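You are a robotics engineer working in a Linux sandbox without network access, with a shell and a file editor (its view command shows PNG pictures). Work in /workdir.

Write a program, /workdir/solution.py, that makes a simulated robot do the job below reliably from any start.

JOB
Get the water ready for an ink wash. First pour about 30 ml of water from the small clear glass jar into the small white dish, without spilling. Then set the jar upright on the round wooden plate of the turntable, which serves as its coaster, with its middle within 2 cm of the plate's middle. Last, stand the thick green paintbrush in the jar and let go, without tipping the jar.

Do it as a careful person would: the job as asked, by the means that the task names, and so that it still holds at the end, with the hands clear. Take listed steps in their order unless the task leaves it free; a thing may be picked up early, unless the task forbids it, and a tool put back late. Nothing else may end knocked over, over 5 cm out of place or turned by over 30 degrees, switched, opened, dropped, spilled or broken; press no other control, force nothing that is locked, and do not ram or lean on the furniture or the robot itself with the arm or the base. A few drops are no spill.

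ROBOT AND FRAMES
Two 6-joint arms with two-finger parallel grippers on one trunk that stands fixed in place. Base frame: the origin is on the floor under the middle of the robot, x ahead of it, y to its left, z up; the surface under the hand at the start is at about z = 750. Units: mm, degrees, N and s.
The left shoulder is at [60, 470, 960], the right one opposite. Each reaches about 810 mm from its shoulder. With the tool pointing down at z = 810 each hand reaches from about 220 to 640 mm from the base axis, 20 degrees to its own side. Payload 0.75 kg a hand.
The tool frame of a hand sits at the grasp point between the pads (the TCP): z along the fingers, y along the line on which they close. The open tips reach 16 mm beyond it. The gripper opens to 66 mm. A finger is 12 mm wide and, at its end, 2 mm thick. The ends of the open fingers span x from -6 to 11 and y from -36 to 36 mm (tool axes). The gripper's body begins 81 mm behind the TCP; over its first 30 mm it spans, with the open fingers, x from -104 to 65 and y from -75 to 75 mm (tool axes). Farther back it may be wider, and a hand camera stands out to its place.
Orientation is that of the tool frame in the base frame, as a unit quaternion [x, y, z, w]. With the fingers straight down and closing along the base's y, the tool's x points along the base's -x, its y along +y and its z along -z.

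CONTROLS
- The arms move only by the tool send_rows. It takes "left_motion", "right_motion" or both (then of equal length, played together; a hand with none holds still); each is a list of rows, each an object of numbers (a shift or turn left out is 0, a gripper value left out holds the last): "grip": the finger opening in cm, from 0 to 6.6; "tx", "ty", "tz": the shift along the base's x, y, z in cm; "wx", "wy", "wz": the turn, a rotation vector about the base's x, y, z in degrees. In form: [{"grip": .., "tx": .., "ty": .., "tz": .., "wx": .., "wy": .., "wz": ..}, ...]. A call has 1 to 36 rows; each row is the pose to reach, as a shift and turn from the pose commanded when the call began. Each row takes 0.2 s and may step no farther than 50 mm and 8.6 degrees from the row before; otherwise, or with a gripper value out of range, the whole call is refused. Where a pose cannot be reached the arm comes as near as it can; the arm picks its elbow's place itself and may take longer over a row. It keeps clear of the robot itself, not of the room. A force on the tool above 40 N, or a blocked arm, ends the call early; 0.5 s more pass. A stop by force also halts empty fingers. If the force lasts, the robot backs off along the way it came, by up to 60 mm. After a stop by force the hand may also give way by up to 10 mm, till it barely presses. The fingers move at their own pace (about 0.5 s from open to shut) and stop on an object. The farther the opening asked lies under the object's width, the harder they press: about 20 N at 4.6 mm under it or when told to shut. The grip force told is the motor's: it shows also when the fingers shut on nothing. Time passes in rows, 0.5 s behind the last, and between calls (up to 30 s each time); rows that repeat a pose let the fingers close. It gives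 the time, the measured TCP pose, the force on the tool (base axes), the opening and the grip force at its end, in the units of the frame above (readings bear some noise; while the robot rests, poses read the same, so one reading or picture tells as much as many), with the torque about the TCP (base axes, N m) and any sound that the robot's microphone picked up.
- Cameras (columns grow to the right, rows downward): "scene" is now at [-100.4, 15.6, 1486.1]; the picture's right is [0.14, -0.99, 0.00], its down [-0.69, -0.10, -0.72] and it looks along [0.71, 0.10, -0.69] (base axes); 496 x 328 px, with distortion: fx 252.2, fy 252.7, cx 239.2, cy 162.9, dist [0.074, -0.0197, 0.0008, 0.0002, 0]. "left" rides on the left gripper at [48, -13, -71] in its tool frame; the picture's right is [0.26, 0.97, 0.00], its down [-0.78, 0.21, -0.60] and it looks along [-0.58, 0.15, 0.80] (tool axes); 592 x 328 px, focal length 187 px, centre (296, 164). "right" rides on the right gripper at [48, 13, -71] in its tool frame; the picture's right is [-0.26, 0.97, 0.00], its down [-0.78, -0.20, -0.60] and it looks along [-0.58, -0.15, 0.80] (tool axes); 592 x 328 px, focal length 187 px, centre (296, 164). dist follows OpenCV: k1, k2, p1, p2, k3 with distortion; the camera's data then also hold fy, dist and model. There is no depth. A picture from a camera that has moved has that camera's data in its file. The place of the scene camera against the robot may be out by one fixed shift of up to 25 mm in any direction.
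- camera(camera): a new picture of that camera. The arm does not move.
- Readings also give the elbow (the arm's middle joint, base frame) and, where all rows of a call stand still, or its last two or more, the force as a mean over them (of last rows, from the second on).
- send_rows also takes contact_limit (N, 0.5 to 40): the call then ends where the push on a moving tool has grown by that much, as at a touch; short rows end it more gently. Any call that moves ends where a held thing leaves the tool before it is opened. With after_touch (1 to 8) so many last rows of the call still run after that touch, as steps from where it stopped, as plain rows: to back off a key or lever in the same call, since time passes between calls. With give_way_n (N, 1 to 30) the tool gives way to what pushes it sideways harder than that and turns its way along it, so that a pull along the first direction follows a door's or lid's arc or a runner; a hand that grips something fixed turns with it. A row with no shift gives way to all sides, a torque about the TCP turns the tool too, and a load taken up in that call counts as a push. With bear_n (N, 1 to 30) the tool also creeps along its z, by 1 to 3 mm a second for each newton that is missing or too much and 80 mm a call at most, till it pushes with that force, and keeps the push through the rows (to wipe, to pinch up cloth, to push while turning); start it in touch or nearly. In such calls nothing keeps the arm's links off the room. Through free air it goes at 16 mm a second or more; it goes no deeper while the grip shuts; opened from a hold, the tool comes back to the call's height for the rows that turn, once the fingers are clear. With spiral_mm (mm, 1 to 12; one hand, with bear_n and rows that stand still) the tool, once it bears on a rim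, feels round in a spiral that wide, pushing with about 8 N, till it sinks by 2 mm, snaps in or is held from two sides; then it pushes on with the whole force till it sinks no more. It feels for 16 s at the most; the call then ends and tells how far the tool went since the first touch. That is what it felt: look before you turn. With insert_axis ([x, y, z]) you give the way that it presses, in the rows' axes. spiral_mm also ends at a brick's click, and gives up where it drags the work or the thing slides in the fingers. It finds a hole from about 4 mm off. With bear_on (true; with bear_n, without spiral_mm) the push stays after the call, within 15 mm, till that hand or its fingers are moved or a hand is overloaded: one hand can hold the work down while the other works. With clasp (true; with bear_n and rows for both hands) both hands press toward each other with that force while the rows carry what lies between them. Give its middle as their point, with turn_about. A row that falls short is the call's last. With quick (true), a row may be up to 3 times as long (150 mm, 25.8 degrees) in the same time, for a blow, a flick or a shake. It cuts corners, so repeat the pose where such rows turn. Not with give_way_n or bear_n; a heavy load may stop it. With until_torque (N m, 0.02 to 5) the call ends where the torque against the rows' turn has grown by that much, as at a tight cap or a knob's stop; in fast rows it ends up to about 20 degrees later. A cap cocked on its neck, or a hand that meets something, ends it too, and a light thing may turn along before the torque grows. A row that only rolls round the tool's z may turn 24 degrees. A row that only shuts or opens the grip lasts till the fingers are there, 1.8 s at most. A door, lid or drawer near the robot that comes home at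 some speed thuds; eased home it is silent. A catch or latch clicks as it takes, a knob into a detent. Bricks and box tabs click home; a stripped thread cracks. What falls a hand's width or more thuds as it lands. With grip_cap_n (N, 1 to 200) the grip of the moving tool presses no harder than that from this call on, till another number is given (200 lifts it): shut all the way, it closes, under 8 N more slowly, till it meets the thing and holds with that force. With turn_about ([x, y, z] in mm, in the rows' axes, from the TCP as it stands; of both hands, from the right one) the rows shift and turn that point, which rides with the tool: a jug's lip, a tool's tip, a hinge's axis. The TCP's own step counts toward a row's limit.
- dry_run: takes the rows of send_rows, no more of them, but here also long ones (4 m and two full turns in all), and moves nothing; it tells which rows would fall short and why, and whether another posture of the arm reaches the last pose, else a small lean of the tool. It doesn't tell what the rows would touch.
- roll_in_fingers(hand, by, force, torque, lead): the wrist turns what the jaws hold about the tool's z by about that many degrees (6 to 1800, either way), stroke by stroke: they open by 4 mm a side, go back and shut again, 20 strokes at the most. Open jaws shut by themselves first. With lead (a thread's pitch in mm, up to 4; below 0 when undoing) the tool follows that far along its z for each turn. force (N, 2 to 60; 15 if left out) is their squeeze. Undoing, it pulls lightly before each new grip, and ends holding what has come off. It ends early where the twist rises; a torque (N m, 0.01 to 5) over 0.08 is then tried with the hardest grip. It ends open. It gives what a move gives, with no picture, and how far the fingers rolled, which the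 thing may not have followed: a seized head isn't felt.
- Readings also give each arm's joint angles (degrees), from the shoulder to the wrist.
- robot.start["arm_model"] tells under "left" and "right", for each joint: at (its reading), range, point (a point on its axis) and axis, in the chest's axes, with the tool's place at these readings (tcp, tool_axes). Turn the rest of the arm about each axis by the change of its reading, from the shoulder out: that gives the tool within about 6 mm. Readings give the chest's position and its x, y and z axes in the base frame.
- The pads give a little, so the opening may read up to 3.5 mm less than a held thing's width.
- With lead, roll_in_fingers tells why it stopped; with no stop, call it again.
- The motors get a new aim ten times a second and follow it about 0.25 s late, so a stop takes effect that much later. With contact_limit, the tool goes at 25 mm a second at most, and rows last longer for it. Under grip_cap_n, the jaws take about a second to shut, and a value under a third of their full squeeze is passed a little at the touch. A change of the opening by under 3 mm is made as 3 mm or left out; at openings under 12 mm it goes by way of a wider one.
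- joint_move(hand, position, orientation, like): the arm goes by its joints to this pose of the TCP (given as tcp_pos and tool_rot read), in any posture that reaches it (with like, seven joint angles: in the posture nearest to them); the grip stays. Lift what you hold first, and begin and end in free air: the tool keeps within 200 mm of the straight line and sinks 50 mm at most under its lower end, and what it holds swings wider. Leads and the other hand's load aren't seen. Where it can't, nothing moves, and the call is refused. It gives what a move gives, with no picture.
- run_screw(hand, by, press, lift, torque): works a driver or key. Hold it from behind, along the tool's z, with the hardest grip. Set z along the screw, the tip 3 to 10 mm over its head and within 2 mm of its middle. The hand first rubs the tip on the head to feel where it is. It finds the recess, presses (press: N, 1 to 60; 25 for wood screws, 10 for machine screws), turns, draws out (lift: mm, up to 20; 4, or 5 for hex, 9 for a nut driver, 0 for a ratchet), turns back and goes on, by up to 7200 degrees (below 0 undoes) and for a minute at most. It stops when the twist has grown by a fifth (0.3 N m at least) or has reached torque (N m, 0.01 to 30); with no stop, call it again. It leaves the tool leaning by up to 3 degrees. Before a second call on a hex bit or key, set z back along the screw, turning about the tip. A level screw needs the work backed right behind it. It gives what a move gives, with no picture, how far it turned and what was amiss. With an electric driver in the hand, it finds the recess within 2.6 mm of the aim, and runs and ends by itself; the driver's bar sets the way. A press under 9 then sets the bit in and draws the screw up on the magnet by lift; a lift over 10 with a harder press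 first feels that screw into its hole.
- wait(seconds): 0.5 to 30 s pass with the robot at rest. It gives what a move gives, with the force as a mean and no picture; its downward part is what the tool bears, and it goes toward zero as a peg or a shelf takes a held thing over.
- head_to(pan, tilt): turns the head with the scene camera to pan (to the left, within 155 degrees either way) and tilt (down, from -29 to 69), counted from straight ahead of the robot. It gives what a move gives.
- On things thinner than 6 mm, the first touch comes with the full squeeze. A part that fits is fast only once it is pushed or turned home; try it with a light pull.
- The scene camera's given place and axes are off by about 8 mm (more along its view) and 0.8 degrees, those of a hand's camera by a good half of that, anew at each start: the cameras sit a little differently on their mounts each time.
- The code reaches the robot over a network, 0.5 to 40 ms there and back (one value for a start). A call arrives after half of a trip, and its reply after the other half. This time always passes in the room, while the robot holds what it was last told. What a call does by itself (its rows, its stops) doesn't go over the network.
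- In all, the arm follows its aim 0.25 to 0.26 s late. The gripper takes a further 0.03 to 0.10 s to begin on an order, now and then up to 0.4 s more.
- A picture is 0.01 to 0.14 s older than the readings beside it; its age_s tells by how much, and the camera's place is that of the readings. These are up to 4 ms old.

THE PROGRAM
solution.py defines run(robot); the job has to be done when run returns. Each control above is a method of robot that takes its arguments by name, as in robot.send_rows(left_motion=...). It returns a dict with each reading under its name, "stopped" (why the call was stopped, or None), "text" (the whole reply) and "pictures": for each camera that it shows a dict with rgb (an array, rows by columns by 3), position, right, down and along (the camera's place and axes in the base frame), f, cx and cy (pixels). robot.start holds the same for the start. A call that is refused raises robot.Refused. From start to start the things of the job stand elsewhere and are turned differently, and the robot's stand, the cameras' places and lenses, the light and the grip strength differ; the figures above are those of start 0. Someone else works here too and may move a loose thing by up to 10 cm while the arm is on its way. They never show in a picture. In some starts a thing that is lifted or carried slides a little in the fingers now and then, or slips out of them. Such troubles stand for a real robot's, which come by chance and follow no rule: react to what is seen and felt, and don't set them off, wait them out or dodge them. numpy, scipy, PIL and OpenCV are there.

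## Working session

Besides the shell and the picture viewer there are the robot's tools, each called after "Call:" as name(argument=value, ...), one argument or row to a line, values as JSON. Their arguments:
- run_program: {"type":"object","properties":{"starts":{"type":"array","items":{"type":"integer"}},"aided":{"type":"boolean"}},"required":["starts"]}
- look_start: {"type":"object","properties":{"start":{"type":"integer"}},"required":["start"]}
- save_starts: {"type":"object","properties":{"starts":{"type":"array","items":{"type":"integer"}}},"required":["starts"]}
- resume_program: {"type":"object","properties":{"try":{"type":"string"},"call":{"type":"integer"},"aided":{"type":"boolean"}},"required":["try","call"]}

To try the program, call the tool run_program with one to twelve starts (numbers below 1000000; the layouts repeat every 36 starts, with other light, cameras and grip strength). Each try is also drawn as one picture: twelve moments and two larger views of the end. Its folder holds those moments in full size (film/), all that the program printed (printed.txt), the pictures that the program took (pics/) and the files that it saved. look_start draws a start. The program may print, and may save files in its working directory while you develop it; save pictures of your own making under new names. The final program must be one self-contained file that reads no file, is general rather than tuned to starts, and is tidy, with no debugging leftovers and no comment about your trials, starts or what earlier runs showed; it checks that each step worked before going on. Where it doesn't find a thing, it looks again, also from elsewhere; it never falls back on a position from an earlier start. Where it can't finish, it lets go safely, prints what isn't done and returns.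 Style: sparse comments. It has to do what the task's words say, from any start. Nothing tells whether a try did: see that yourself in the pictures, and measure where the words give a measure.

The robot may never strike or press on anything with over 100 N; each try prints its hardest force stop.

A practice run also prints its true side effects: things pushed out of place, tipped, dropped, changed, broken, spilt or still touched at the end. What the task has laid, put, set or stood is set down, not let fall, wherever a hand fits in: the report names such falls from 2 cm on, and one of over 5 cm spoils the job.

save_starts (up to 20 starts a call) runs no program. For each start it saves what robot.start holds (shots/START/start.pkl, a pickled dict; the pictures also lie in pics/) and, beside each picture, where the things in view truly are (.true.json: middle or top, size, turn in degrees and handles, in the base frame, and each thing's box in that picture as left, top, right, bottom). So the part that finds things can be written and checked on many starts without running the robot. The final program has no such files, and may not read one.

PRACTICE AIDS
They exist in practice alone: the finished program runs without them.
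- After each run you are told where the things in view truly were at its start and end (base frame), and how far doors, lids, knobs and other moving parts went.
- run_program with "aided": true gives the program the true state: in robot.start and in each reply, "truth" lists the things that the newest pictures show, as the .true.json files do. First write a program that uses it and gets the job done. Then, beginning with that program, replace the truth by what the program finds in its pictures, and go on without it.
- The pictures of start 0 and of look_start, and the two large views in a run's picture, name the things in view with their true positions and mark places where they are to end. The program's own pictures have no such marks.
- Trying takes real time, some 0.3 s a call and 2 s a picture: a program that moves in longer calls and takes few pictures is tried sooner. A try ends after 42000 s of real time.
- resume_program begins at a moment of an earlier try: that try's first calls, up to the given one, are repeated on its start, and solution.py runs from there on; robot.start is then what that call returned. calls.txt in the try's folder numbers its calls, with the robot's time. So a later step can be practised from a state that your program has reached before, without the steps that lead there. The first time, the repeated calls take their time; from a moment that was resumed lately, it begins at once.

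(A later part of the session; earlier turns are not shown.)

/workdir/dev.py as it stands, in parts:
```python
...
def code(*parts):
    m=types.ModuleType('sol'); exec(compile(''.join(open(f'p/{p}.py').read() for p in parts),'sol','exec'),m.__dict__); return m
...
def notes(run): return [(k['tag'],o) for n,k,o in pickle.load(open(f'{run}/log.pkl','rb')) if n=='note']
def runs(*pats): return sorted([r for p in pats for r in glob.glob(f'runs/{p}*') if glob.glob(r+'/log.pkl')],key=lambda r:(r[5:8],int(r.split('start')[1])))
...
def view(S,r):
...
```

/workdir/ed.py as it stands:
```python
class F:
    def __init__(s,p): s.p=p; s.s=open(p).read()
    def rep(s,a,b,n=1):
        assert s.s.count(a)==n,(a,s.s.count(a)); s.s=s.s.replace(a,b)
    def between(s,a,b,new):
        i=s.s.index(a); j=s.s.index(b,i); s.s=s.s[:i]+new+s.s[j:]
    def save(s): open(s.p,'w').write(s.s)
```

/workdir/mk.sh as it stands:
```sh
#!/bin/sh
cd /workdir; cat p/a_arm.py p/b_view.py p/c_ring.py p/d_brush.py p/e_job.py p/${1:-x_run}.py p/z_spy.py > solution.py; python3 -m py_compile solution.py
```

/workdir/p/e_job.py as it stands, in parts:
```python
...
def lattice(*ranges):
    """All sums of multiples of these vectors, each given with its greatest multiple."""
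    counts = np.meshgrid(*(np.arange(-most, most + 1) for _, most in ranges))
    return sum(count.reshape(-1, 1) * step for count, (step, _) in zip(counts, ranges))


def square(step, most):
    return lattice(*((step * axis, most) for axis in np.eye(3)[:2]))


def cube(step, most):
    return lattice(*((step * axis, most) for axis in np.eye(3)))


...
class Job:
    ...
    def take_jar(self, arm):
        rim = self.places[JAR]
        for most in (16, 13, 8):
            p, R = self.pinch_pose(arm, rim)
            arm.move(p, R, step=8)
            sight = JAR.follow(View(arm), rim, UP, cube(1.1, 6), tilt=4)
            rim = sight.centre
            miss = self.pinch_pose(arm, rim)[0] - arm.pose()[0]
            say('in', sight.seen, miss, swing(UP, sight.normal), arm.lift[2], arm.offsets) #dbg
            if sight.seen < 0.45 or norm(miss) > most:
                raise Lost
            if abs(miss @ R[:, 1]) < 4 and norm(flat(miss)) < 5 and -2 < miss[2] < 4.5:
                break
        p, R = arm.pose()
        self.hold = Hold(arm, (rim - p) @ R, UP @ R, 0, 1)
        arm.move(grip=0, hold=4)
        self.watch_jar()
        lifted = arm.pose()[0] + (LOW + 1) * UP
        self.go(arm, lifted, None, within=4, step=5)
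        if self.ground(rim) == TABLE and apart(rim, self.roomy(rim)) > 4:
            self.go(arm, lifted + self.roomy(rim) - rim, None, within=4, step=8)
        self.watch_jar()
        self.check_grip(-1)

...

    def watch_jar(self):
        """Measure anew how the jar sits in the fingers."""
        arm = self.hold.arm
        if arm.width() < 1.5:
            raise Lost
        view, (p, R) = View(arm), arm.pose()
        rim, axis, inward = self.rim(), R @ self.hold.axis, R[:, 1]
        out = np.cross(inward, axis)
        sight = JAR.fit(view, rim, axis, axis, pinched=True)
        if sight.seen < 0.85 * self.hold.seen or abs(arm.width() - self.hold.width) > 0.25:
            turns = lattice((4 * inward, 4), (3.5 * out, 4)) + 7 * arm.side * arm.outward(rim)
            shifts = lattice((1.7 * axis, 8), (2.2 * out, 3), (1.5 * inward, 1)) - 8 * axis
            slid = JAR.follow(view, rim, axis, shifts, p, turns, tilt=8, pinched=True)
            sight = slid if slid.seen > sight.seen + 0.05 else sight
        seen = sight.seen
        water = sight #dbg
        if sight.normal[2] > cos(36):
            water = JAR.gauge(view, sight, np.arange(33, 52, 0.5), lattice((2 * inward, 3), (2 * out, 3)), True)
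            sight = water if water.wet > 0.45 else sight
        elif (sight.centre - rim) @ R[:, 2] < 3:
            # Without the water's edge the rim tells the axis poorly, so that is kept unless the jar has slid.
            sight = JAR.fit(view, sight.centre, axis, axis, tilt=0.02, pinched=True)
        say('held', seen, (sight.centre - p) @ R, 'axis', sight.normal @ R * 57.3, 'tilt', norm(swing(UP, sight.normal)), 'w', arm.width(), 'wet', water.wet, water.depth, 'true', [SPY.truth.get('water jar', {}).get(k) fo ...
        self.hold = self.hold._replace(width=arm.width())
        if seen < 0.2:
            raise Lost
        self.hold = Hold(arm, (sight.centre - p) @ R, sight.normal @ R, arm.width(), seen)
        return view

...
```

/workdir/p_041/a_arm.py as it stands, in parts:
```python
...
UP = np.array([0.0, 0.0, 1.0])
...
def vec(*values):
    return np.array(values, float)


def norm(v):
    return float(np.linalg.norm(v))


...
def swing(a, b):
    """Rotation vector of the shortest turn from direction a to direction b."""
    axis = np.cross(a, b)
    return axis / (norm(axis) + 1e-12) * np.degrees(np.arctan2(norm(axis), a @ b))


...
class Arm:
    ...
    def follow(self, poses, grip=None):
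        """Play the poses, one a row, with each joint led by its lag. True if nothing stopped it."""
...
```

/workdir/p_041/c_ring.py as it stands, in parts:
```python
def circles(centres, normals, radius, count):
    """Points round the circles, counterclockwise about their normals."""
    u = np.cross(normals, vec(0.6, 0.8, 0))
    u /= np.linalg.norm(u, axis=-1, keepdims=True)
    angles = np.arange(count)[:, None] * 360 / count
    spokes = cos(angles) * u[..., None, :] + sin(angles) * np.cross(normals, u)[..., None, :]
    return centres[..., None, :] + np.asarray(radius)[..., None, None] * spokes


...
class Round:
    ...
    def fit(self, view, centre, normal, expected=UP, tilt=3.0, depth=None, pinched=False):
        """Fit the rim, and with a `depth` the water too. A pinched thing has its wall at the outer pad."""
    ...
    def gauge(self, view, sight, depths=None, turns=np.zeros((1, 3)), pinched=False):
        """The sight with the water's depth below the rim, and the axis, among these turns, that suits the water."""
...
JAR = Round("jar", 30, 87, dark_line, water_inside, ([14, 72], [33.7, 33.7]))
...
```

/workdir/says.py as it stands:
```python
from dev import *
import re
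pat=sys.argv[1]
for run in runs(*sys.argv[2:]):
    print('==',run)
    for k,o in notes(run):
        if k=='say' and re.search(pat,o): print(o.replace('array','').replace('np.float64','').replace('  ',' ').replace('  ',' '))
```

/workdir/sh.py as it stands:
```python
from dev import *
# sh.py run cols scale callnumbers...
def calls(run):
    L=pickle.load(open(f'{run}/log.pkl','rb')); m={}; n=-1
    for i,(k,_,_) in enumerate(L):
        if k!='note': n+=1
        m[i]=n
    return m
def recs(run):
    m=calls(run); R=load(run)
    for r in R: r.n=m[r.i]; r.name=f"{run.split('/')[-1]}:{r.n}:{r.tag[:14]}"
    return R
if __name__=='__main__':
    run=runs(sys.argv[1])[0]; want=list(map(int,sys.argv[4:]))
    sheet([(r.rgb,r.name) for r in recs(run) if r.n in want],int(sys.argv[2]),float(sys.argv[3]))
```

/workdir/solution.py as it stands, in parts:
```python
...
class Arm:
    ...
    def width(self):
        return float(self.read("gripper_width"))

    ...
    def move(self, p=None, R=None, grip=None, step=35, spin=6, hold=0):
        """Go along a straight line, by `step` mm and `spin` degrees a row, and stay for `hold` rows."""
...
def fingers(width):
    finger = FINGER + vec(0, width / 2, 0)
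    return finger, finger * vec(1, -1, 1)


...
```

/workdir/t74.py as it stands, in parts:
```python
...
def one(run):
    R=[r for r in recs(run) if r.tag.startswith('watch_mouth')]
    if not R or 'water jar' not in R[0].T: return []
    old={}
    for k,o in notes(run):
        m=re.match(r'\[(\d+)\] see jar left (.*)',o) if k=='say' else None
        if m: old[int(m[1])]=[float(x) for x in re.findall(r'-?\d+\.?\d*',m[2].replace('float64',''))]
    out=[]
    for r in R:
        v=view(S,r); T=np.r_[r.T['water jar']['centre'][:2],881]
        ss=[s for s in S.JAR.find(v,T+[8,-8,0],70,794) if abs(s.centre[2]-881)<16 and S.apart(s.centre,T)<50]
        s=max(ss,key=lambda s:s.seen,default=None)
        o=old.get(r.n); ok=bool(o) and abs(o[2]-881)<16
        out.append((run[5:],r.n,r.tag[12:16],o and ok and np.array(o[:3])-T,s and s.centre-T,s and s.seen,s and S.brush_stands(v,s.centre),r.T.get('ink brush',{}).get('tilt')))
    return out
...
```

```bash
cd /workdir && python3 says.py 'held|leg|down|put|RECOVER|EARLY|GAUGE|slid|ready|tilt|plate|\] in ' 043_start87 | grep -v 'see ' | cut -c1-190
```

```text
== runs/043_start87
[23] in 0.71 [0.3 0.5 1.3] [ 1. -1.9 0. ] -0.10 [ 0. 0.4 -0.3 -0.7 1. -2.8]
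[25] held 0.45 [-5.9 26.1 -9.3] axis [-26.7 -16.2 -48.1] tilt 1.75 w 5.20 wet 0.57 40.80 true [[400.0, 93.0, 795.0], 1]
[27] held 0.47 [-5.8 25.9 -9.7] axis [-26.5 -16.3 -48.1] tilt 1.71 w 5.20 wet 0.66 41.01 true [[399.0, 94.0, 804.0], 1]
[28] leg [435.2 134.3 823.6] 11.00 [ 0.4 -0.3 2.5]
[29] held 0.45 [-5.9 25.9 -9.4] axis [-26.5 -16.3 -48.1] tilt 0.24 w 5.20 wet 0.70 41.25 true [[435.0, 131.0, 807.0], 1]
[31] leg [471.7 173. 800.3] 11.00 [2.7 0.8 1. ]
[32] held 0.52 [-6.1 26.4 -9.4] axis [-26.4 -16.1 -48.2] tilt 0.46 w 5.20 wet 0.69 41.49 true [[474.0, 170.0, 806.0], 1]
[33] leg [508.2 211.6 777. ] 11.00 [-1.2 -1.6 -1.4]
[34] held 0.42 [-6.2 26.4 -9.4] axis [-26.3 -16. -48.3] tilt 0.39 w 5.20 wet 0.65 41.63 true [[506.0, 206.0, 803.0], 1]
[36] held 0.49 [ -5.1 25.4 -10.2] axis [-27.3 -16.4 -47.6] tilt 27.00 w 5.20 wet 0.60 38.05 true [[523.0, 228.0, 818.0], 27]
[38] held 0.50 [ -5.1 25.4 -10.2] axis [-27.3 -16.4 -47.6] tilt 43.23 w 5.20 wet 0 None true [[527.0, 234.0, 818.0], 44]
[38] tilt 43.23 44 jar-dish error [-1.8 -0.3 -2.6] [ 9.5 -3.1 0. ]
[39] ready 46.86 47 brim 52.98 peak 63.26 depth 37.52 amount 30
[41] held 0.59 [ -5.3 25.8 -10.4] axis [-22.7 -17.1 -49.8] tilt 34.78 w 4.80 wet 0.60 49.01 true [[525.0, 231.0, 815.0], 36]
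[43] held 0.56 [ -5.4 26. -10. ] axis [-22.8 -16.6 -49.9] tilt 0.35 w 4.80 wet 0.68 50.90 true [[514.0, 208.0, 803.0], 1]
[43] EARLY 0.75 0.66 12.00 28.72
[48] down [-0.9 -0.5 0.8] 4.72
[48] put [[513.0, 207.0, 795.0], 1]
[54] GAUGE 1.00 11.80 29.48
[74] in 0.75 [-1.1 1.3 3. ] [ 1. -0.7 0. ] -0.06 [ 0. 0.4 -0.3 -0.6 1.3 -2.6]
[76] held 0.40 [ -6.3 26.5 -11.3] axis [-26.8 -15.9 -48.1] tilt 1.34 w 5.30 wet 0.59 50.33 true [[512.0, 204.0, 795.0], 2]
[78] held 0.35 [ -6.5 26.4 -10.8] axis [-26.6 -16.1 -48.1] tilt 1.56 w 5.30 wet 0.61 51.36 true [[510.0, 206.0, 804.0], 2]
[79] leg [492. 148.6 835.7] 11.00 [2.8 4. 3.3]
[80] held 0.76 [-0.7 27.3 2.8] axis [-30.1 -12.8 -47.1] tilt 4.42 w 5.20 wet 0.43 39.71 true [[495.0, 144.0, 795.0], 2]
[81] leg [475.8 88.6 825.3] 11.00 [-1.2 -0.4 -4.2]
[82] held 0.68 [ 0.4 29.1 7.3] axis [-30.1 -5.5 -48.5] tilt 7.80 w 4.30 wet 0.53 47.39 true [[473.0, 80.0, 798.0], 8]
[82] slid too far
[82] RECOVER [' File "solution.py", line 791, in check_grip', ' raise Lost'] ['attempt', 'work', 'place_jar', 'put_on_plate', 'carry', 'check_grip']
[89] down [-0.8 0.1 2.3] 6.24
[89] put [[476.0, 83.0, 796.0], 4]
[112] in 0.74 [-2. -0.5 2.2] [ 1.2 -1.4 0. ] -0.02 [ 0. 0.5 -0.4 -0.9 1.2 -2.3]
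[114] held 0.52 [-5.5 25.7 -8.9] axis [-26.8 -16.7 -47.8] tilt 2.11 w 5.50 wet 0.60 50.15 true [[474.0, 79.0, 795.0], 2]
[117] held 0.52 [-5.8 25.8 -8.8] axis [-26.4 -17.1 -47.9] tilt 2.52 w 5.50 wet 0.53 50.34 true [[476.0, 81.0, 807.0], 2]
[118] leg [461.1 23.9 831.3] 11.00 [0.4 0.3 4.1]
[119] held 0.73 [ 2.5 27.1 5.9] axis [-29.2 -16. -46.6] tilt 2.37 w 3.40 wet 0.38 44.74 true [[459.0, 19.0, 794.0], 0]
[120] leg [437.7 10.4 812.7] 11.00 [ 0.5 1. -3. ]
[121] held 0.78 [ 4.2 29.3 11.1] axis [-29.3 -7.9 -48.6] tilt 8.07 w 2.70 wet 0.52 44.34 true [[434.0, 3.0, 798.0], 9]
[121] slid too far
[121] RECOVER [' File "solution.py", line 791, in check_grip', ' raise Lost'] ['attempt', 'work', 'place_jar', 'put_on_plate', 'carry', 'check_grip']
[125] held 0.80 [ 5.7 29.4 15.3] axis [-28.8 1.5 -49.5] tilt 9.54 w 2.40 wet 0.55 47.59 true [[432.0, 5.0, 801.0], 9]
[132] down [-1.8 -1.3 -0.8] 6.94
[132] put [[438.0, 9.0, 794.0], 0]
[157] in 0.75 [-0.4 0.7 1.6] [-0.2 -0.5 0. ] -0.07 [ 0. 0.2 0.3 -2.7 -0.3 -1.1]
[159] held 0.38 [ -2.6 -27.2 1.2] axis [-36.2 7.7 -43.7] tilt 15.76 w 4.20 wet 0.29 32.01 true [[437.0, 12.0, 795.0], 1]
[162] held 0.38 [ -2.7 -27.2 1.1] axis [-36. 7.8 -43.9] tilt 16.43 w 4.20 wet 0.36 33.12 true [[437.0, 10.0, 807.0], 2]
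[162] slid too far
[162] RECOVER [' File "solution.py", line 791, in check_grip', ' raise Lost'] ['attempt', 'work', 'place_jar', 'take_jar', 'check_grip']
[171] down [-1.8 0.3 -4.6] 7.78
[171] put [[444.0, 14.0, 801.0], 16]
[194] in 0.80 [0.5 0.7 0.1] [ 0.8 0.2 -0. ] -0.60 [ 0. 0.2 0.4 -2.5 -0.2 -1.6]
[196] held 0.36 [ -5. -26. -9.8] axis [-22.7 15.5 -50.3] tilt 1.06 w 4.10 wet 0.57 49.38 true [[456.0, 20.0, 795.0], 2]
[199] held 0.36 [ -5. -26.1 -9.9] axis [-22.3 16.3 -50.2] tilt 1.65 w 4.10 wet 0.47 50.59 true [[455.0, 20.0, 808.0], 2]
[200] leg [462.1 1.5 831.8] 11.00 [ 1.3 -2.8 -0.8]
[201] held 0.35 [ -4.9 -25.7 -9.6] axis [-22.7 16.3 -50. ] tilt 0.83 w 4.10 wet 0.57 49.24 true [[457.0, 5.0, 804.0], 1]
[203] RECOVER [' File "solution.py", line 655, in go', ' raise Lost'] ['attempt', 'work', 'place_jar', 'put_on_plate', 'carry', 'go']
[229] in 0.55 [-1. 0.7 -0.2] [ 0.8 -0.1 0. ] -0.73 [ 0. 0.1 0.4 -2.4 0.1 -2. ]
[231] held 0.42 [ -5.1 -25.5 -10.2] axis [-21.9 16.8 -50.2] tilt 2.45 w 4.10 wet 0.52 52.60 true [[403.0, 56.0, 795.0], 2]
[234] held 0.43 [ -5. -25.4 -10.7] axis [-21.6 16.9 -50.3] tilt 2.41 w 4.10 wet 0.50 53.01 true [[403.0, 55.0, 808.0], 2]
[235] leg [423.2 -3. 837.3] 11.00 [ 0.1 -0.3 -0.8]
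[236] held 0.40 [ -5. -25.4 -10. ] axis [-22.2 16.6 -50.1] tilt 0.92 w 4.10 wet 0.51 51.55 true [[418.0, 3.0, 804.0], 1]
[239] leg [ 470.3 -160.4 794. ] 61.00 [ 0.5 0.6 -0.3]
[240] held 0.38 [ -5.3 -25.8 -9.9] axis [-21.9 16.7 -50.2] tilt 0.36 w 4.10 wet 0.56 52.09 true [[468.0, -152.0, 856.0], 0]
[240] plate 0.49 [ 0.4 1.8 -1. ] [ 2.5 0.7 36.5] short 0.00
[245] down [-0.2 0.8 -0.8] 5.08
[245] put [[467.0, -150.0, 839.0], 0]
[273] down [ 7.2 -1.8 -4.4] 4.62
```

View /workdir/runs/043_start87/film.png

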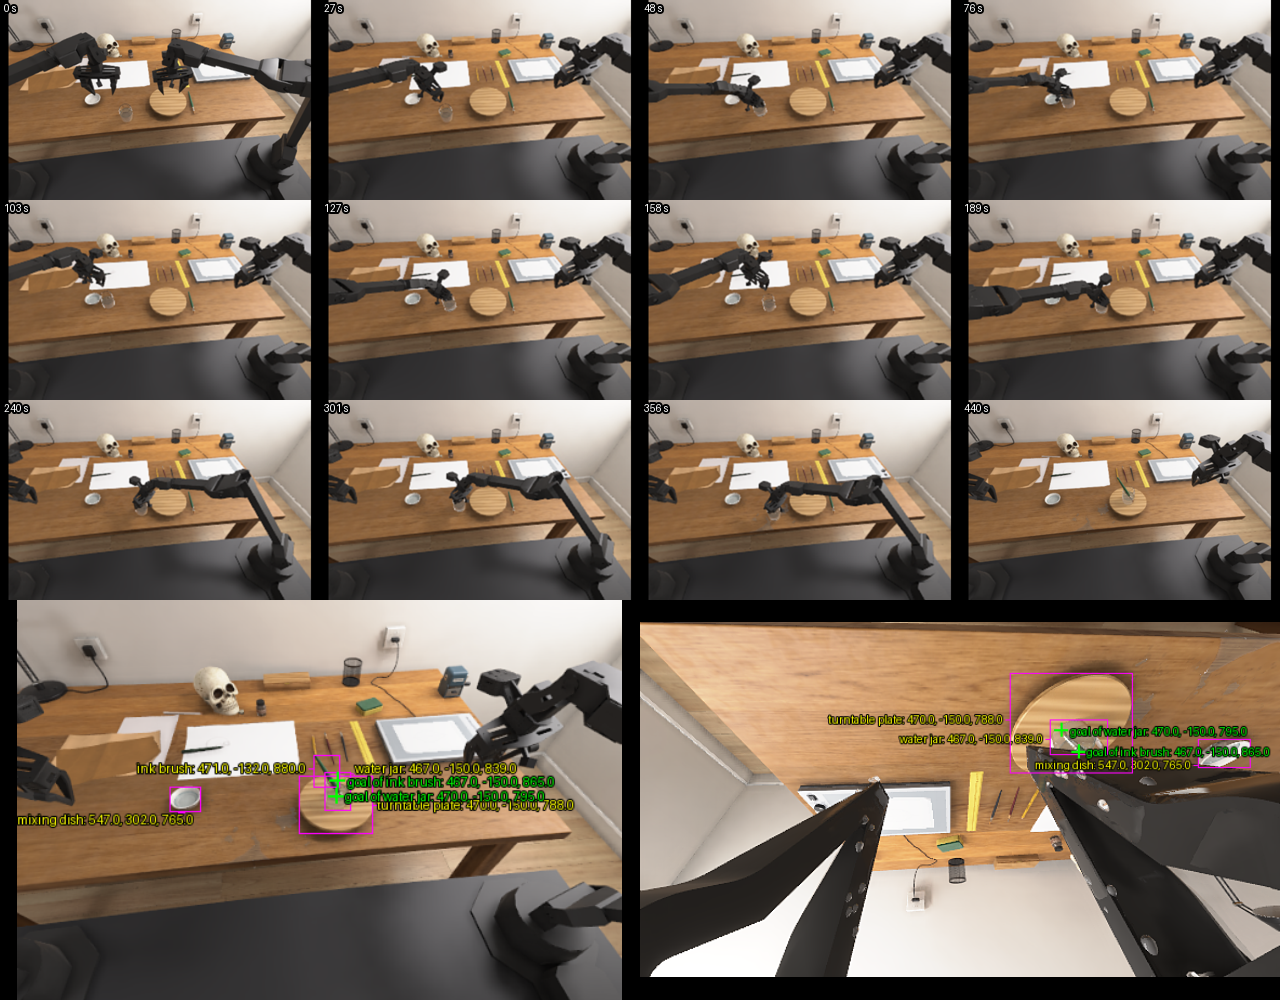

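```bash
cd /workdir && cat > t77.py <<'E'
from sh import *
import re
rows=[]
for run in runs(*sys.argv[1:]):
    R={r.n:r.tag for r in recs(run)}
    prev=None
    for k,o in notes(run):
        if k!='say' or '] held' not in o or 'None, None' in o: continue
        x=[float(v) for v in re.findall(r'-?\d+\.?\d*',o.replace('None','0'))]
        n,seen,rim,axis,tilt,w,wet,depth,c,tt=int(x[0]),x[1],x[2:5],x[5:8],x[8],x[9],x[10],x[11],x[12:15],x[15]
        rows.append((run[5:],n,R[n][10:],seen,rim[2],tilt,tt,w,wet,None if prev is None else round(rim[2]-prev,1))); prev=rim[2]
print(len(rows))
for r in rows:
    if abs(r[5]-r[6])>6: print(*r)
print('slid (rim z>-3):',np.sort([r[3] for r in rows if r[4]>-3 and abs(r[5]-r[6])<=6])*100)
E
python3 t77.py 037 038 039 04
```

```text
846
037_start303 130 take_jar 0.31 -2.1 22.62 10.0 6.8 0.33 23.5
037_start303 134 watch_dish 0.36 -5.9 4.46 23.0 6.8 0.26 -3.8
037_start303 177 check_grip 0.36 -11.3 17.78 7.0 3.8 0.34 6.8
037_start303 179 watch_dish 0.35 -9.1 8.97 24.0 3.8 0.22 2.2
037_start303 181 watch_dish 0.31 -10.4 25.81 42.0 3.8 0.2 -1.3
037_start303 183 watch_dish 0.42 -2.7 42.51 54.0 3.4 0.0 7.7
037_start313 72 take_jar 0.42 -35.7 30.14 1.0 7.0 0.14 -17.4
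037_start313 75 take_jar 0.33 -37.0 35.71 11.0 5.2 0.14 -1.3
037_start313 77 check_grip 0.28 -38.1 1.54 43.0 5.0 0.25 -1.1
037_start313 80 place_jar 0.28 -38.1 0.45 45.0 5.0 0.17 0.0
037_start323 125 place_jar 0.42 -27.7 1.32 11.0 6.7 0.19 -2.2
038_start303 29 take_jar 0.33 0.2 19.61 0.0 5.3 0.25 6.2
040_start303 25 take_jar 0.38 -12.4 6.47 0.0 6.1 0.66 None
043_start87 159 take_jar 0.38 1.2 15.76 1.0 4.2 0.29 -14.1
043_start87 162 take_jar 0.38 1.1 16.43 2.0 4.2 0.36 -0.1
slid (rim z>-3): [38. 40. 45. 45. 47. 47. 49. 61. 61. 63. 63. 64. 66. 68. 68. 69. 69. 71. 71. 73. 73. 73. 76. 77. 78. 78. 80. 87.]
```

```bash
cd /workdir && cat > t78.py <<'E'
from sh import *
import re
from multiprocessing import Pool
S=code('a_arm','b_view','c_ring','d_brush','e_job')
def one(run):
    R=recs(run); out=[]
    held={}
    for k,o in notes(run):
        if k=='say' and '] held' in o:
            x=[float(v) for v in re.findall(r'-?\d+\.?\d*',o.replace('None','0'))]; held[int(x[0])]=x
    for a,b in zip(R,R[1:]):
        if a.tag.startswith('take_jar') and b.tag.startswith('watch_jar<take_jar') and b.n in held:
            va,vb=view(S,a),view(S,b); side=va.arm.side
            s=S.JAR.follow(va,va.tcp+va.tool@S.vec(-5.5,25.7*side,-9.5),S.UP,S.cube(1.1,6),tilt=4)
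            rim=vb.tcp+vb.tool@((s.centre-va.tcp)@va.tool); axis=vb.tool@(S.UP@va.tool)
            res=[]
            f=S.JAR.fit(vb,rim,axis,axis,pinched=True)
            g=S.JAR.follow(vb,rim,axis,S.cube(1.1,5),pinched=True)
            for sight in (f,g):
                inward=vb.tool[:,1]; o_=np.cross(inward,axis)
                w=S.JAR.gauge(vb,sight,np.arange(33,52,0.5),S.lattice((2*inward,3),(2*o_,3)),True)
                t=w if w.wet>0.45 else sight
                res+= [sight.seen,w.wet,S.norm((t.centre-vb.tcp)@vb.tool-held[b.n][2:5]),S.norm(S.swing(S.UP,t.normal))]
            out.append((run[5:],b.n,held[b.n][1],held[b.n][10],held[b.n][8],held[b.n][15] if len(held[b.n])>15 else -1,*res))
    return out
with Pool(2) as P: O=sum(P.map(one,runs(*sys.argv[1:])),[])
A=np.array([o[2:] for o in O])
print(len(O)); print('old seen wet tilt true | fit seen wet d tilt | follow seen wet d tilt'); np.set_printoptions(precision=2); print(A.mean(0))
print('tilt err',[np.abs(A[:,i]-A[:,3]).mean().round(2) for i in (2,7,11)])
for o in O:
    if max(o[8],o[12])>2 or abs(o[13]-o[5])>4: print(o[0],o[1],np.array(o[2:6]),np.array(o[6:10]),np.array(o[10:]))
E
time python3 t78.py 038_start303 039 040 041 042 043
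```

```text
108
old seen wet tilt true | fit seen wet d tilt | follow seen wet d tilt
[0.51 0.6  2.15 1.61 0.47 0.58 1.78 2.2  0.49 0.6  0.9  2.11]
tilt err [np.float64(0.88), np.float64(0.98), np.float64(0.76)]
038_start303 27 [0.42 0.64 3.22 0.  ] [0.42 0.62 5.52 4.47] [0.45 0.63 4.81 2.22]
039_start87 29 [0.4  0.61 1.09 1.  ] [0.4  0.6  0.41 0.51] [0.4  0.58 4.32 2.75]
039_start87 82 [0.42 0.56 2.77 3.  ] [0.24 0.58 3.38 2.96] [0.4  0.61 1.57 3.4 ]
039_start103 23 [0.57 0.7  1.02 1.  ] [0.3  0.53 3.23 2.09] [0.56 0.7  0.07 1.11]
039_start306 108 [0.57 0.6  2.13 3.  ] [0.5  0.54 7.72 4.99] [0.59 0.61 0.08 2.11]
039_start307 75 [0.57 0.67 2.09 1.  ] [0.4  0.52 8.08 3.33] [0.49 0.67 0.14 2.13]
039_start319 23 [0.54 0.63 2.54 2.  ] [ 0.38  0.34 14.87  3.44] [0.52 0.53 1.86 3.29]
039_start323 77 [0.56 0.47 1.33 1.  ] [0.49 0.58 5.7  3.68] [0.49 0.62 0.36 1.41]
040_start10 27 [0.36 0.7  1.1  1.  ] [0.3  0.65 2.27 2.53] [0.3  0.65 2.24 2.38]
040_start10 80 [0.35 0.31 6.15 4.  ] [ 0.23  0.48 14.02  4.69] [0.31 0.61 8.49 4.98]
040_start29 25 [0.61 0.69 2.17 2.  ] [ 0.52  0.34 13.87  7.94] [0.61 0.66 0.07 2.12]
040_start33 25 [0.52 0.54 2.27 2.  ] [0.59 0.57 0.48 2.11] [0.49 0.63 4.77 5.16]
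040_start77 79 [0.47 0.62 1.89 1.  ] [0.47 0.59 2.28 1.97] [0.45 0.59 2.3  1.99]
040_start303 25 [0.38 0.66 6.47 0.  ] [0.35 0.76 5.19 2.72] [0.38 0.75 4.95 2.78]
041_start5 25 [0.52 0.54 3.16 3.  ] [0.45 0.55 4.24 3.15] [0.5  0.54 0.03 3.17]
041_start15 85 [0.63 0.54 3.89 3.  ] [ 0.16  0.36 11.4   4.93] [0.61 0.5  0.51 3.08]
041_start22 75 [0.49 0.49 0.5  1.  ] [0.43 0.43 3.16 6.32] [0.56 0.67 1.81 1.63]
041_start77 81 [0.47 0.57 5.55 2.  ] [0.42 0.46 3.24 2.81] [0.42 0.5  2.9  3.03]
041_start303 69 [0.64 0.53 1.39 1.  ] [0.52 0.3  9.31 3.51] [0.31 0.57 4.43 4.22]
041_start303 149 [0.47 0.63 1.75 2.  ] [0.47 0.62 1.09 1.34] [0.4  0.62 3.59 1.93]
041_start307 121 [0.54 0.61 1.02 1.  ] [ 0.23  0.33 19.98  3.51] [0.47 0.67 2.46 2.52]
042_start23 25 [0.5  0.64 2.54 2.  ] [ 0.26  0.27 13.97  5.75] [0.5  0.62 1.35 1.11]
043_start77 111 [0.49 0.59 1.66 2.  ] [0.47 0.61 0.45 1.68] [0.45 0.57 3.08 2.92]
043_start87 159 [ 0.38  0.29 15.76  1.  ] [ 0.38  0.5  11.    1.65] [ 0.38  0.52 10.83  1.57]
043_start87 231 [0.42 0.52 2.45 2.  ] [0.4  0.51 2.71 1.23] [0.4  0.51 0.11 2.47]
real	1m1.338s
user	1m48.192s
sys	0m3.906s
```

```bash
cd /workdir && sed -i 's/f=S.JAR.fit(vb,rim,axis,axis,pinched=True)/f=S.JAR.follow(vb,rim,axis,S.cube(1.1,6),vb.tcp,S.square(3,1),pinched=True)/' t78.py && time python3 t78.py 038_start303 039 040 041 042 043
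```

```text
108
old seen wet tilt true | fit seen wet d tilt | follow seen wet d tilt
[0.51 0.6  2.15 1.61 0.51 0.6  0.87 1.92 0.49 0.6  0.9  2.11]
tilt err [np.float64(0.88), np.float64(0.7), np.float64(0.76)]
038_start303 27 [0.42 0.64 3.22 0.  ] [0.45 0.62 4.79 2.32] [0.45 0.63 4.81 2.22]
039_start87 29 [0.4  0.61 1.09 1.  ] [0.43 0.61 0.35 0.61] [0.4  0.58 4.32 2.75]
039_start87 82 [0.42 0.56 2.77 3.  ] [0.4  0.56 2.22 3.41] [0.4  0.61 1.57 3.4 ]
039_start315 23 [0.52 0.66 3.46 2.  ] [0.52 0.65 3.39 1.82] [0.49 0.64 1.72 2.45]
040_start10 27 [0.36 0.7  1.1  1.  ] [0.33 0.64 0.89 2.14] [0.3  0.65 2.24 2.38]
040_start10 80 [0.35 0.31 6.15 4.  ] [0.33 0.62 7.75 4.79] [0.31 0.61 8.49 4.98]
040_start33 25 [0.52 0.54 2.27 2.  ] [0.59 0.56 1.72 1.72] [0.49 0.63 4.77 5.16]
040_start77 79 [0.47 0.62 1.89 1.  ] [0.45 0.6  2.38 2.  ] [0.45 0.59 2.3  1.99]
040_start303 25 [0.38 0.66 6.47 0.  ] [0.45 0.76 5.69 1.94] [0.38 0.75 4.95 2.78]
041_start77 25 [0.45 0.47 3.36 2.  ] [0.47 0.45 3.78 4.15] [0.45 0.45 0.04 3.29]
041_start77 81 [0.47 0.57 5.55 2.  ] [0.45 0.54 2.98 3.24] [0.42 0.5  2.9  3.03]
041_start303 69 [0.64 0.53 1.39 1.  ] [0.52 0.45 0.43 1.61] [0.31 0.57 4.43 4.22]
041_start303 149 [0.47 0.63 1.75 2.  ] [0.43 0.62 0.88 1.48] [0.4  0.62 3.59 1.93]
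041_start307 121 [0.54 0.61 1.02 1.  ] [0.54 0.67 2.43 2.57] [0.47 0.67 2.46 2.52]
043_start77 111 [0.49 0.59 1.66 2.  ] [0.47 0.58 3.33 3.07] [0.45 0.57 3.08 2.92]
043_start87 159 [ 0.38  0.29 15.76  1.  ] [ 0.38  0.49 10.98  1.59] [ 0.38  0.52 10.83  1.57]
real	1m1.677s
user	1m48.084s
sys	0m2.733s
```

```bash
cd /workdir && PYTHONPATH=. python3 - <<'E'
from ed import F
f=F('p/e_job.py')
f.rep('''        arm.move(grip=0, hold=4)
        self.watch_jar()
        lifted''','''        arm.move(grip=0, hold=4)
        self.watch_jar(standing=True)
        lifted''')
f.rep('''    def watch_jar(self):
        """Measure anew how the jar sits in the fingers."""''','''    def watch_jar(self, standing=False):
        """Measure anew how the jar sits in the fingers. While it still stands, it cannot have slid far."""''')
f.rep('''        if sight.seen < 0.85 * self.hold.seen or abs(arm.width() - self.hold.width) > 0.25:
''','''        if standing:
            sight = JAR.follow(view, rim, axis, cube(1.1, 6), p, square(3, 1), pinched=True)
        elif sight.seen < 0.85 * self.hold.seen or abs(arm.width() - self.hold.width) > 0.25:
''')
f.save()
E
python3 final.py; ./mk.sh; grep -c "< 99" solution.py; cp -r p p_044
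```

```text
undefined set()
unused {None, '__init__', 'run', '_'}
unused attrs set()
1218 lines
0
```

Call:
run_program(
  starts=[5,87,81,58,103,110,306,313,315,319,28,33],
  aided=true,
)

```text
start 5: the program ran to its end; ended at 211 s after 147 calls; force stops 0; side effects: none; picture: runs/044_start5/film.png
truly, at the start (base frame, mm): water jar middle [629.0, 137.0, 794.0], turned 9.0 degrees; mixing dish middle [528.0, 305.0, 765.0], turned 106.0 degrees; turntable top [520.0, -100.0, 795.0], turned -90.0 degrees; ink brush middle [520.0, -250.0, 756.0], turned -90.0 degrees; turntable plate middle [520.0, -100.0, 788.0], turned to -0.0 degrees (shut 0.0, open 360.0)
truly, at the end (base frame, mm): water jar middle [525.0, -102.0, 839.0], turned -13.0 degrees; mixing dish middle [528.0, 305.0, 765.0], turned 106.0 degrees; turntable top [520.0, -100.0, 795.0], turned -96.0 degrees; ink brush middle [535.0, -87.0, 880.0], turned -38.0 degrees
truly, parts that move: turntable plate turns from 0 (shut) to 360 (open) degrees: -0 at the start, -6.3 to 0.8 on the way, -6.3 at the end
The dish holds about 31 ml.

start 87: the program ran to its end; ended at 336 s after 237 calls; force stops 0; side effects: none; picture: runs/044_start87/film.png
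truly, at the start (base frame, mm): water jar middle [402.0, 96.0, 794.0], turned -1.0 degrees; mixing dish middle [547.0, 302.0, 765.0], turned -78.0 degrees; turntable top [470.0, -150.0, 795.0], turned -90.0 degrees; ink brush middle [470.0, -300.0, 756.0], turned -90.0 degrees; turntable plate middle [470.0, -150.0, 788.0], turned to -0.0 degrees (shut 0.0, open 360.0)
truly, at the end (base frame, mm): water jar middle [468.0, -150.0, 839.0], turned -28.0 degrees; mixing dish middle [547.0, 302.0, 765.0], turned -78.0 degrees; turntable top [470.0, -150.0, 795.0], turned -93.0 degrees; ink brush middle [472.0, -132.0, 880.0], turned 151.0 degrees; turntable plate middle [470.0, -150.0, 788.0], turned to -3.4 degrees (shut 0.0, open 360.0)
truly, parts that move: turntable plate turns from 0 (shut) to 360 (open) degrees: -0 at the start, -4.1 to -0 on the way, -3.4 at the end
recover 23 ['pour', 'take_jar']
recover 53 ['pour', 'dip', 'carry', 'check_grip']
recover 106 ['pour', 'put_on_plate', 'carry']
The dish holds about 30 ml.
   STOP 183 stopped in row 4 (right hand): the held thing left the tool; the commanded pose is now the measured one
recover 183 ['place_brush', 'take_brush', 'go']

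start 81: the program ran to its end; ended at 213 s after 142 calls; force stops 0; side effects: none; picture: runs/044_start81/film.png
truly, at the start (base frame, mm): water jar middle [479.0, 96.0, 794.0], turned -18.0 degrees; mixing dish middle [536.0, 228.0, 765.0], turned 152.0 degrees; turntable top [470.0, -50.0, 795.0], turned -90.0 degrees; ink brush middle [470.0, -200.0, 756.0], turned -90.0 degrees; turntable plate middle [470.0, -50.0, 788.0], turned to -0.0 degrees (shut 0.0, open 360.0)
truly, at the end (base frame, mm): water jar middle [463.0, -49.0, 839.0], turned -29.0 degrees; mixing dish middle [536.0, 228.0, 765.0], turned 152.0 degrees; turntable top [470.0, -51.0, 795.0], turned -87.0 degrees; ink brush middle [469.0, -31.0, 880.0], turned -48.0 degrees
truly, parts that move: turntable plate turns from 0 (shut) to 360 (open) degrees: -0 at the start, -0 to 3 on the way, 3 at the end
recover 32 ['pour', 'dip', 'check_grip']
The dish holds about 30 ml.

start 58: the program ran to its end; ended at 208 s after 141 calls; force stops 0; side effects: none; picture: runs/044_start58/film.png
truly, at the start (base frame, mm): water jar middle [444.0, 154.0, 794.0], turned 165.0 degrees; mixing dish middle [455.0, 290.0, 765.0], turned 9.0 degrees; turntable top [470.0, -150.0, 795.0], turned -90.0 degrees; ink brush middle [470.0, -300.0, 756.0], turned -90.0 degrees; turntable plate middle [470.0, -150.0, 788.0], turned to -0.0 degrees (shut 0.0, open 360.0)
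truly, at the end (base frame, mm): water jar middle [473.0, -148.0, 839.0], turned 137.0 degrees; mixing dish middle [455.0, 290.0, 765.0], turned 9.0 degrees; turntable top [470.0, -150.0, 795.0], turned -88.0 degrees; ink brush middle [478.0, -130.0, 880.0], turned -81.0 degrees; turntable plate middle [470.0, -150.0, 788.0], turned to 2.4 degrees (shut 0.0, open 360.0)
truly, parts that move: turntable plate turns from 0 (shut) to 360 (open) degrees: -0 at the start, -3.6 to 2.4 on the way, 2.4 at the end
The dish holds about 33 ml.

start 103: the program ran to its end; ended at 211 s after 141 calls; force stops 0; side effects: none; picture: runs/044_start103/film.png
truly, at the start (base frame, mm): water jar middle [470.0, 159.0, 794.0], turned -20.0 degrees; mixing dish middle [379.0, 284.0, 765.0], turned -23.0 degrees; turntable top [420.0, -50.0, 795.0], turned -90.0 degrees; ink brush middle [420.0, -200.0, 756.0], turned -90.0 degrees; turntable plate middle [420.0, -50.0, 788.0], turned to -0.0 degrees (shut 0.0, open 360.0)
truly, at the end (base frame, mm): water jar middle [420.0, -49.0, 839.0], turned -27.0 degrees; mixing dish middle [379.0, 284.0, 765.0], turned -23.0 degrees; turntable top [420.0, -50.0, 795.0], turned -91.0 degrees; ink brush middle [418.0, -31.0, 880.0], turned -65.0 degrees
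truly, parts that move: turntable plate turns from 0 (shut) to 360 (open) degrees: -0 at the start, -0.6 to 2.5 on the way, -0.6 at the end
   STOP 46 stopped in row 8 (left hand): the held thing left the tool; the commanded pose is now the measured one
recover 46 ['pour', 'put_on_plate', 'carry', 'go']
The dish holds about 30 ml.

start 110: the program ran to its end; ended at 219 s after 150 calls; force stops 0; side effects: none; picture: runs/044_start110/film.png
truly, at the start (base frame, mm): water jar middle [408.0, 38.0, 794.0], turned 32.0 degrees; mixing dish middle [510.0, 286.0, 765.0], turned -79.0 degrees; turntable top [470.0, -100.0, 795.0], turned -90.0 degrees; ink brush middle [470.0, -250.0, 756.0], turned -90.0 degrees; turntable plate middle [470.0, -100.0, 788.0], turned to -0.0 degrees (shut 0.0, open 360.0)
truly, at the end (base frame, mm): water jar middle [470.0, -97.0, 839.0], turned 16.0 degrees; mixing dish middle [510.0, 286.0, 765.0], turned -79.0 degrees; turntable top [470.0, -100.0, 795.0], turned -89.0 degrees; ink brush middle [476.0, -80.0, 880.0], turned -70.0 degrees
truly, parts that move: turntable plate turns from 0 (shut) to 360 (open) degrees: -0 at the start, -2.5 to 1.5 on the way, 1.5 at the end
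The dish holds about 29 ml.

start 306: the program ran to its end; ended at 236 s after 171 calls; force stops 0; side effects: none; picture: runs/044_start306/film.png
truly, at the start (base frame, mm): water jar middle [519.0, 156.0, 794.0], turned -64.0 degrees; mixing dish middle [534.0, 320.0, 765.0], turned 173.0 degrees; turntable top [520.0, -50.0, 795.0], turned -90.0 degrees; ink brush middle [520.0, -200.0, 756.0], turned -90.0 degrees; turntable plate middle [520.0, -50.0, 788.0], turned to -0.0 degrees (shut 0.0, open 360.0)
truly, at the end (base frame, mm): water jar middle [519.0, -48.0, 839.0], turned -85.0 degrees; mixing dish middle [534.0, 320.0, 765.0], turned 172.0 degrees; turntable top [520.0, -50.0, 795.0], turned -98.0 degrees; ink brush middle [527.0, -31.0, 880.0], turned -39.0 degrees
truly, parts that move: turntable plate turns from 0 (shut) to 360 (open) degrees: -0 at the start, -7.9 to 2.8 on the way, -7.9 at the end
The dish holds about 31 ml.
recover 121 ['place_brush', 'take_brush', 'go']

start 313: the program ran to its end; ended at 217 s after 150 calls; force stops 0; side effects: none; picture: runs/044_start313/film.png
truly, at the start (base frame, mm): water jar middle [376.0, 141.0, 794.0], turned -30.0 degrees; mixing dish middle [471.0, 328.0, 765.0], turned -146.0 degrees; turntable top [470.0, -100.0, 795.0], turned -90.0 degrees; ink brush middle [470.0, -250.0, 756.0], turned -90.0 degrees; turntable plate middle [470.0, -100.0, 788.0], turned to -0.0 degrees (shut 0.0, open 360.0)
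truly, at the end (base frame, mm): water jar middle [468.0, -101.0, 839.0], turned -37.0 degrees; mixing dish middle [471.0, 328.0, 765.0], turned -146.0 degrees; turntable top [470.0, -100.0, 795.0], turned -82.0 degrees; ink brush middle [473.0, -83.0, 880.0], turned -72.0 degrees; turntable plate middle [470.0, -100.0, 788.0], turned to 7.5 degrees (shut 0.0, open 360.0)
truly, parts that move: turntable plate turns from 0 (shut) to 360 (open) degrees: -0 at the start, -0.5 to 7.5 on the way, 7.5 at the end
The dish holds about 32 ml.

start 315: the program ran to its end; ended at 203 s after 137 calls; force stops 0; side effects: none; picture: runs/044_start315/film.png
truly, at the start (base frame, mm): water jar middle [338.0, 121.0, 794.0], turned 48.0 degrees; mixing dish middle [494.0, 99.0, 765.0], turned 2.0 degrees; turntable top [420.0, -100.0, 795.0], turned -90.0 degrees; ink brush middle [420.0, -250.0, 756.0], turned -90.0 degrees; turntable plate middle [420.0, -100.0, 788.0], turned to -0.0 degrees (shut 0.0, open 360.0)
truly, at the end (base frame, mm): water jar middle [421.0, -100.0, 839.0], turned 38.0 degrees; mixing dish middle [495.0, 99.0, 765.0], turned 2.0 degrees; turntable top [420.0, -100.0, 795.0], turned -94.0 degrees; ink brush middle [422.0, -81.0, 880.0], turned -83.0 degrees; turntable plate middle [420.0, -100.0, 788.0], turned to -4.4 degrees (shut 0.0, open 360.0)
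truly, parts that move: turntable plate turns from 0 (shut) to 360 (open) degrees: -0 at the start, -4.4 to 2.7 on the way, -4.4 at the end
The dish holds about 27 ml.

start 319: the program ran to its end; ended at 171 s after 113 calls; force stops 0; side effects: none; picture: runs/044_start319/film.png
truly, at the start (base frame, mm): water jar middle [470.0, 159.0, 794.0], turned -20.0 degrees; mixing dish middle [379.0, 284.0, 765.0], turned -23.0 degrees; turntable top [420.0, -50.0, 795.0], turned -90.0 degrees; ink brush middle [420.0, -200.0, 756.0], turned -90.0 degrees; turntable plate middle [420.0, -50.0, 788.0], turned to -0.0 degrees (shut 0.0, open 360.0)
truly, at the end (base frame, mm): water jar middle [422.0, -49.0, 839.0], turned -37.0 degrees; mixing dish middle [379.0, 284.0, 765.0], turned -23.0 degrees; turntable top [420.0, -50.0, 795.0], turned -84.0 degrees; ink brush middle [415.0, -32.0, 880.0], turned -63.0 degrees
truly, parts that move: turntable plate turns from 0 (shut) to 360 (open) degrees: -0 at the start, -0 to 6.1 on the way, 6.1 at the end
The dish holds about 31 ml.

start 28: the program ran to its end; ended at 233 s after 165 calls; force stops 0; side effects: none; picture: runs/044_start28/film.png
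truly, at the start (base frame, mm): water jar middle [429.0, 172.0, 794.0], turned -57.0 degrees; mixing dish middle [583.0, 265.0, 765.0], turned -173.0 degrees; turntable top [520.0, -100.0, 795.0], turned -90.0 degrees; ink brush middle [520.0, -250.0, 756.0], turned -90.0 degrees; turntable plate middle [520.0, -100.0, 788.0], turned to -0.0 degrees (shut 0.0, open 360.0)
truly, at the end (base frame, mm): water jar middle [520.0, -100.0, 839.0], turned -71.0 degrees; mixing dish middle [583.0, 265.0, 765.0], turned -173.0 degrees; turntable top [520.0, -100.0, 795.0], turned -94.0 degrees; ink brush middle [524.0, -82.0, 880.0], turned -63.0 degrees
truly, parts that move: turntable plate turns from 0 (shut) to 360 (open) degrees: -0 at the start, -3.5 to -0 on the way, -3.5 at the end
The dish holds about 30 ml.
recover 114 ['place_brush', 'take_brush', 'go']

start 33: the program ran to its end; ended at 204 s after 138 calls; force stops 0; side effects: none; picture: runs/044_start33/film.png
truly, at the start (base frame, mm): water jar middle [322.0, 125.0, 794.0], turned 87.0 degrees; mixing dish middle [431.0, 242.0, 765.0], turned -82.0 degrees; turntable top [420.0, -150.0, 795.0], turned -90.0 degrees; ink brush middle [420.0, -300.0, 756.0], turned -90.0 degrees; turntable plate middle [420.0, -150.0, 788.0], turned to -0.0 degrees (shut 0.0, open 360.0)
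truly, at the end (base frame, mm): water jar middle [422.0, -150.0, 839.0], turned 70.0 degrees; mixing dish middle [431.0, 242.0, 765.0], turned -82.0 degrees; turntable top [420.0, -150.0, 795.0], turned -93.0 degrees; ink brush middle [428.0, -132.0, 880.0], turned -60.0 degrees; turntable plate middle [420.0, -150.0, 788.0], turned to -3.0 degrees (shut 0.0, open 360.0)
truly, parts that move: turntable plate turns from 0 (shut) to 360 (open) degrees: -0 at the start, -3 to 0.2 on the way, -3 at the end
The dish holds about 29 ml.
```

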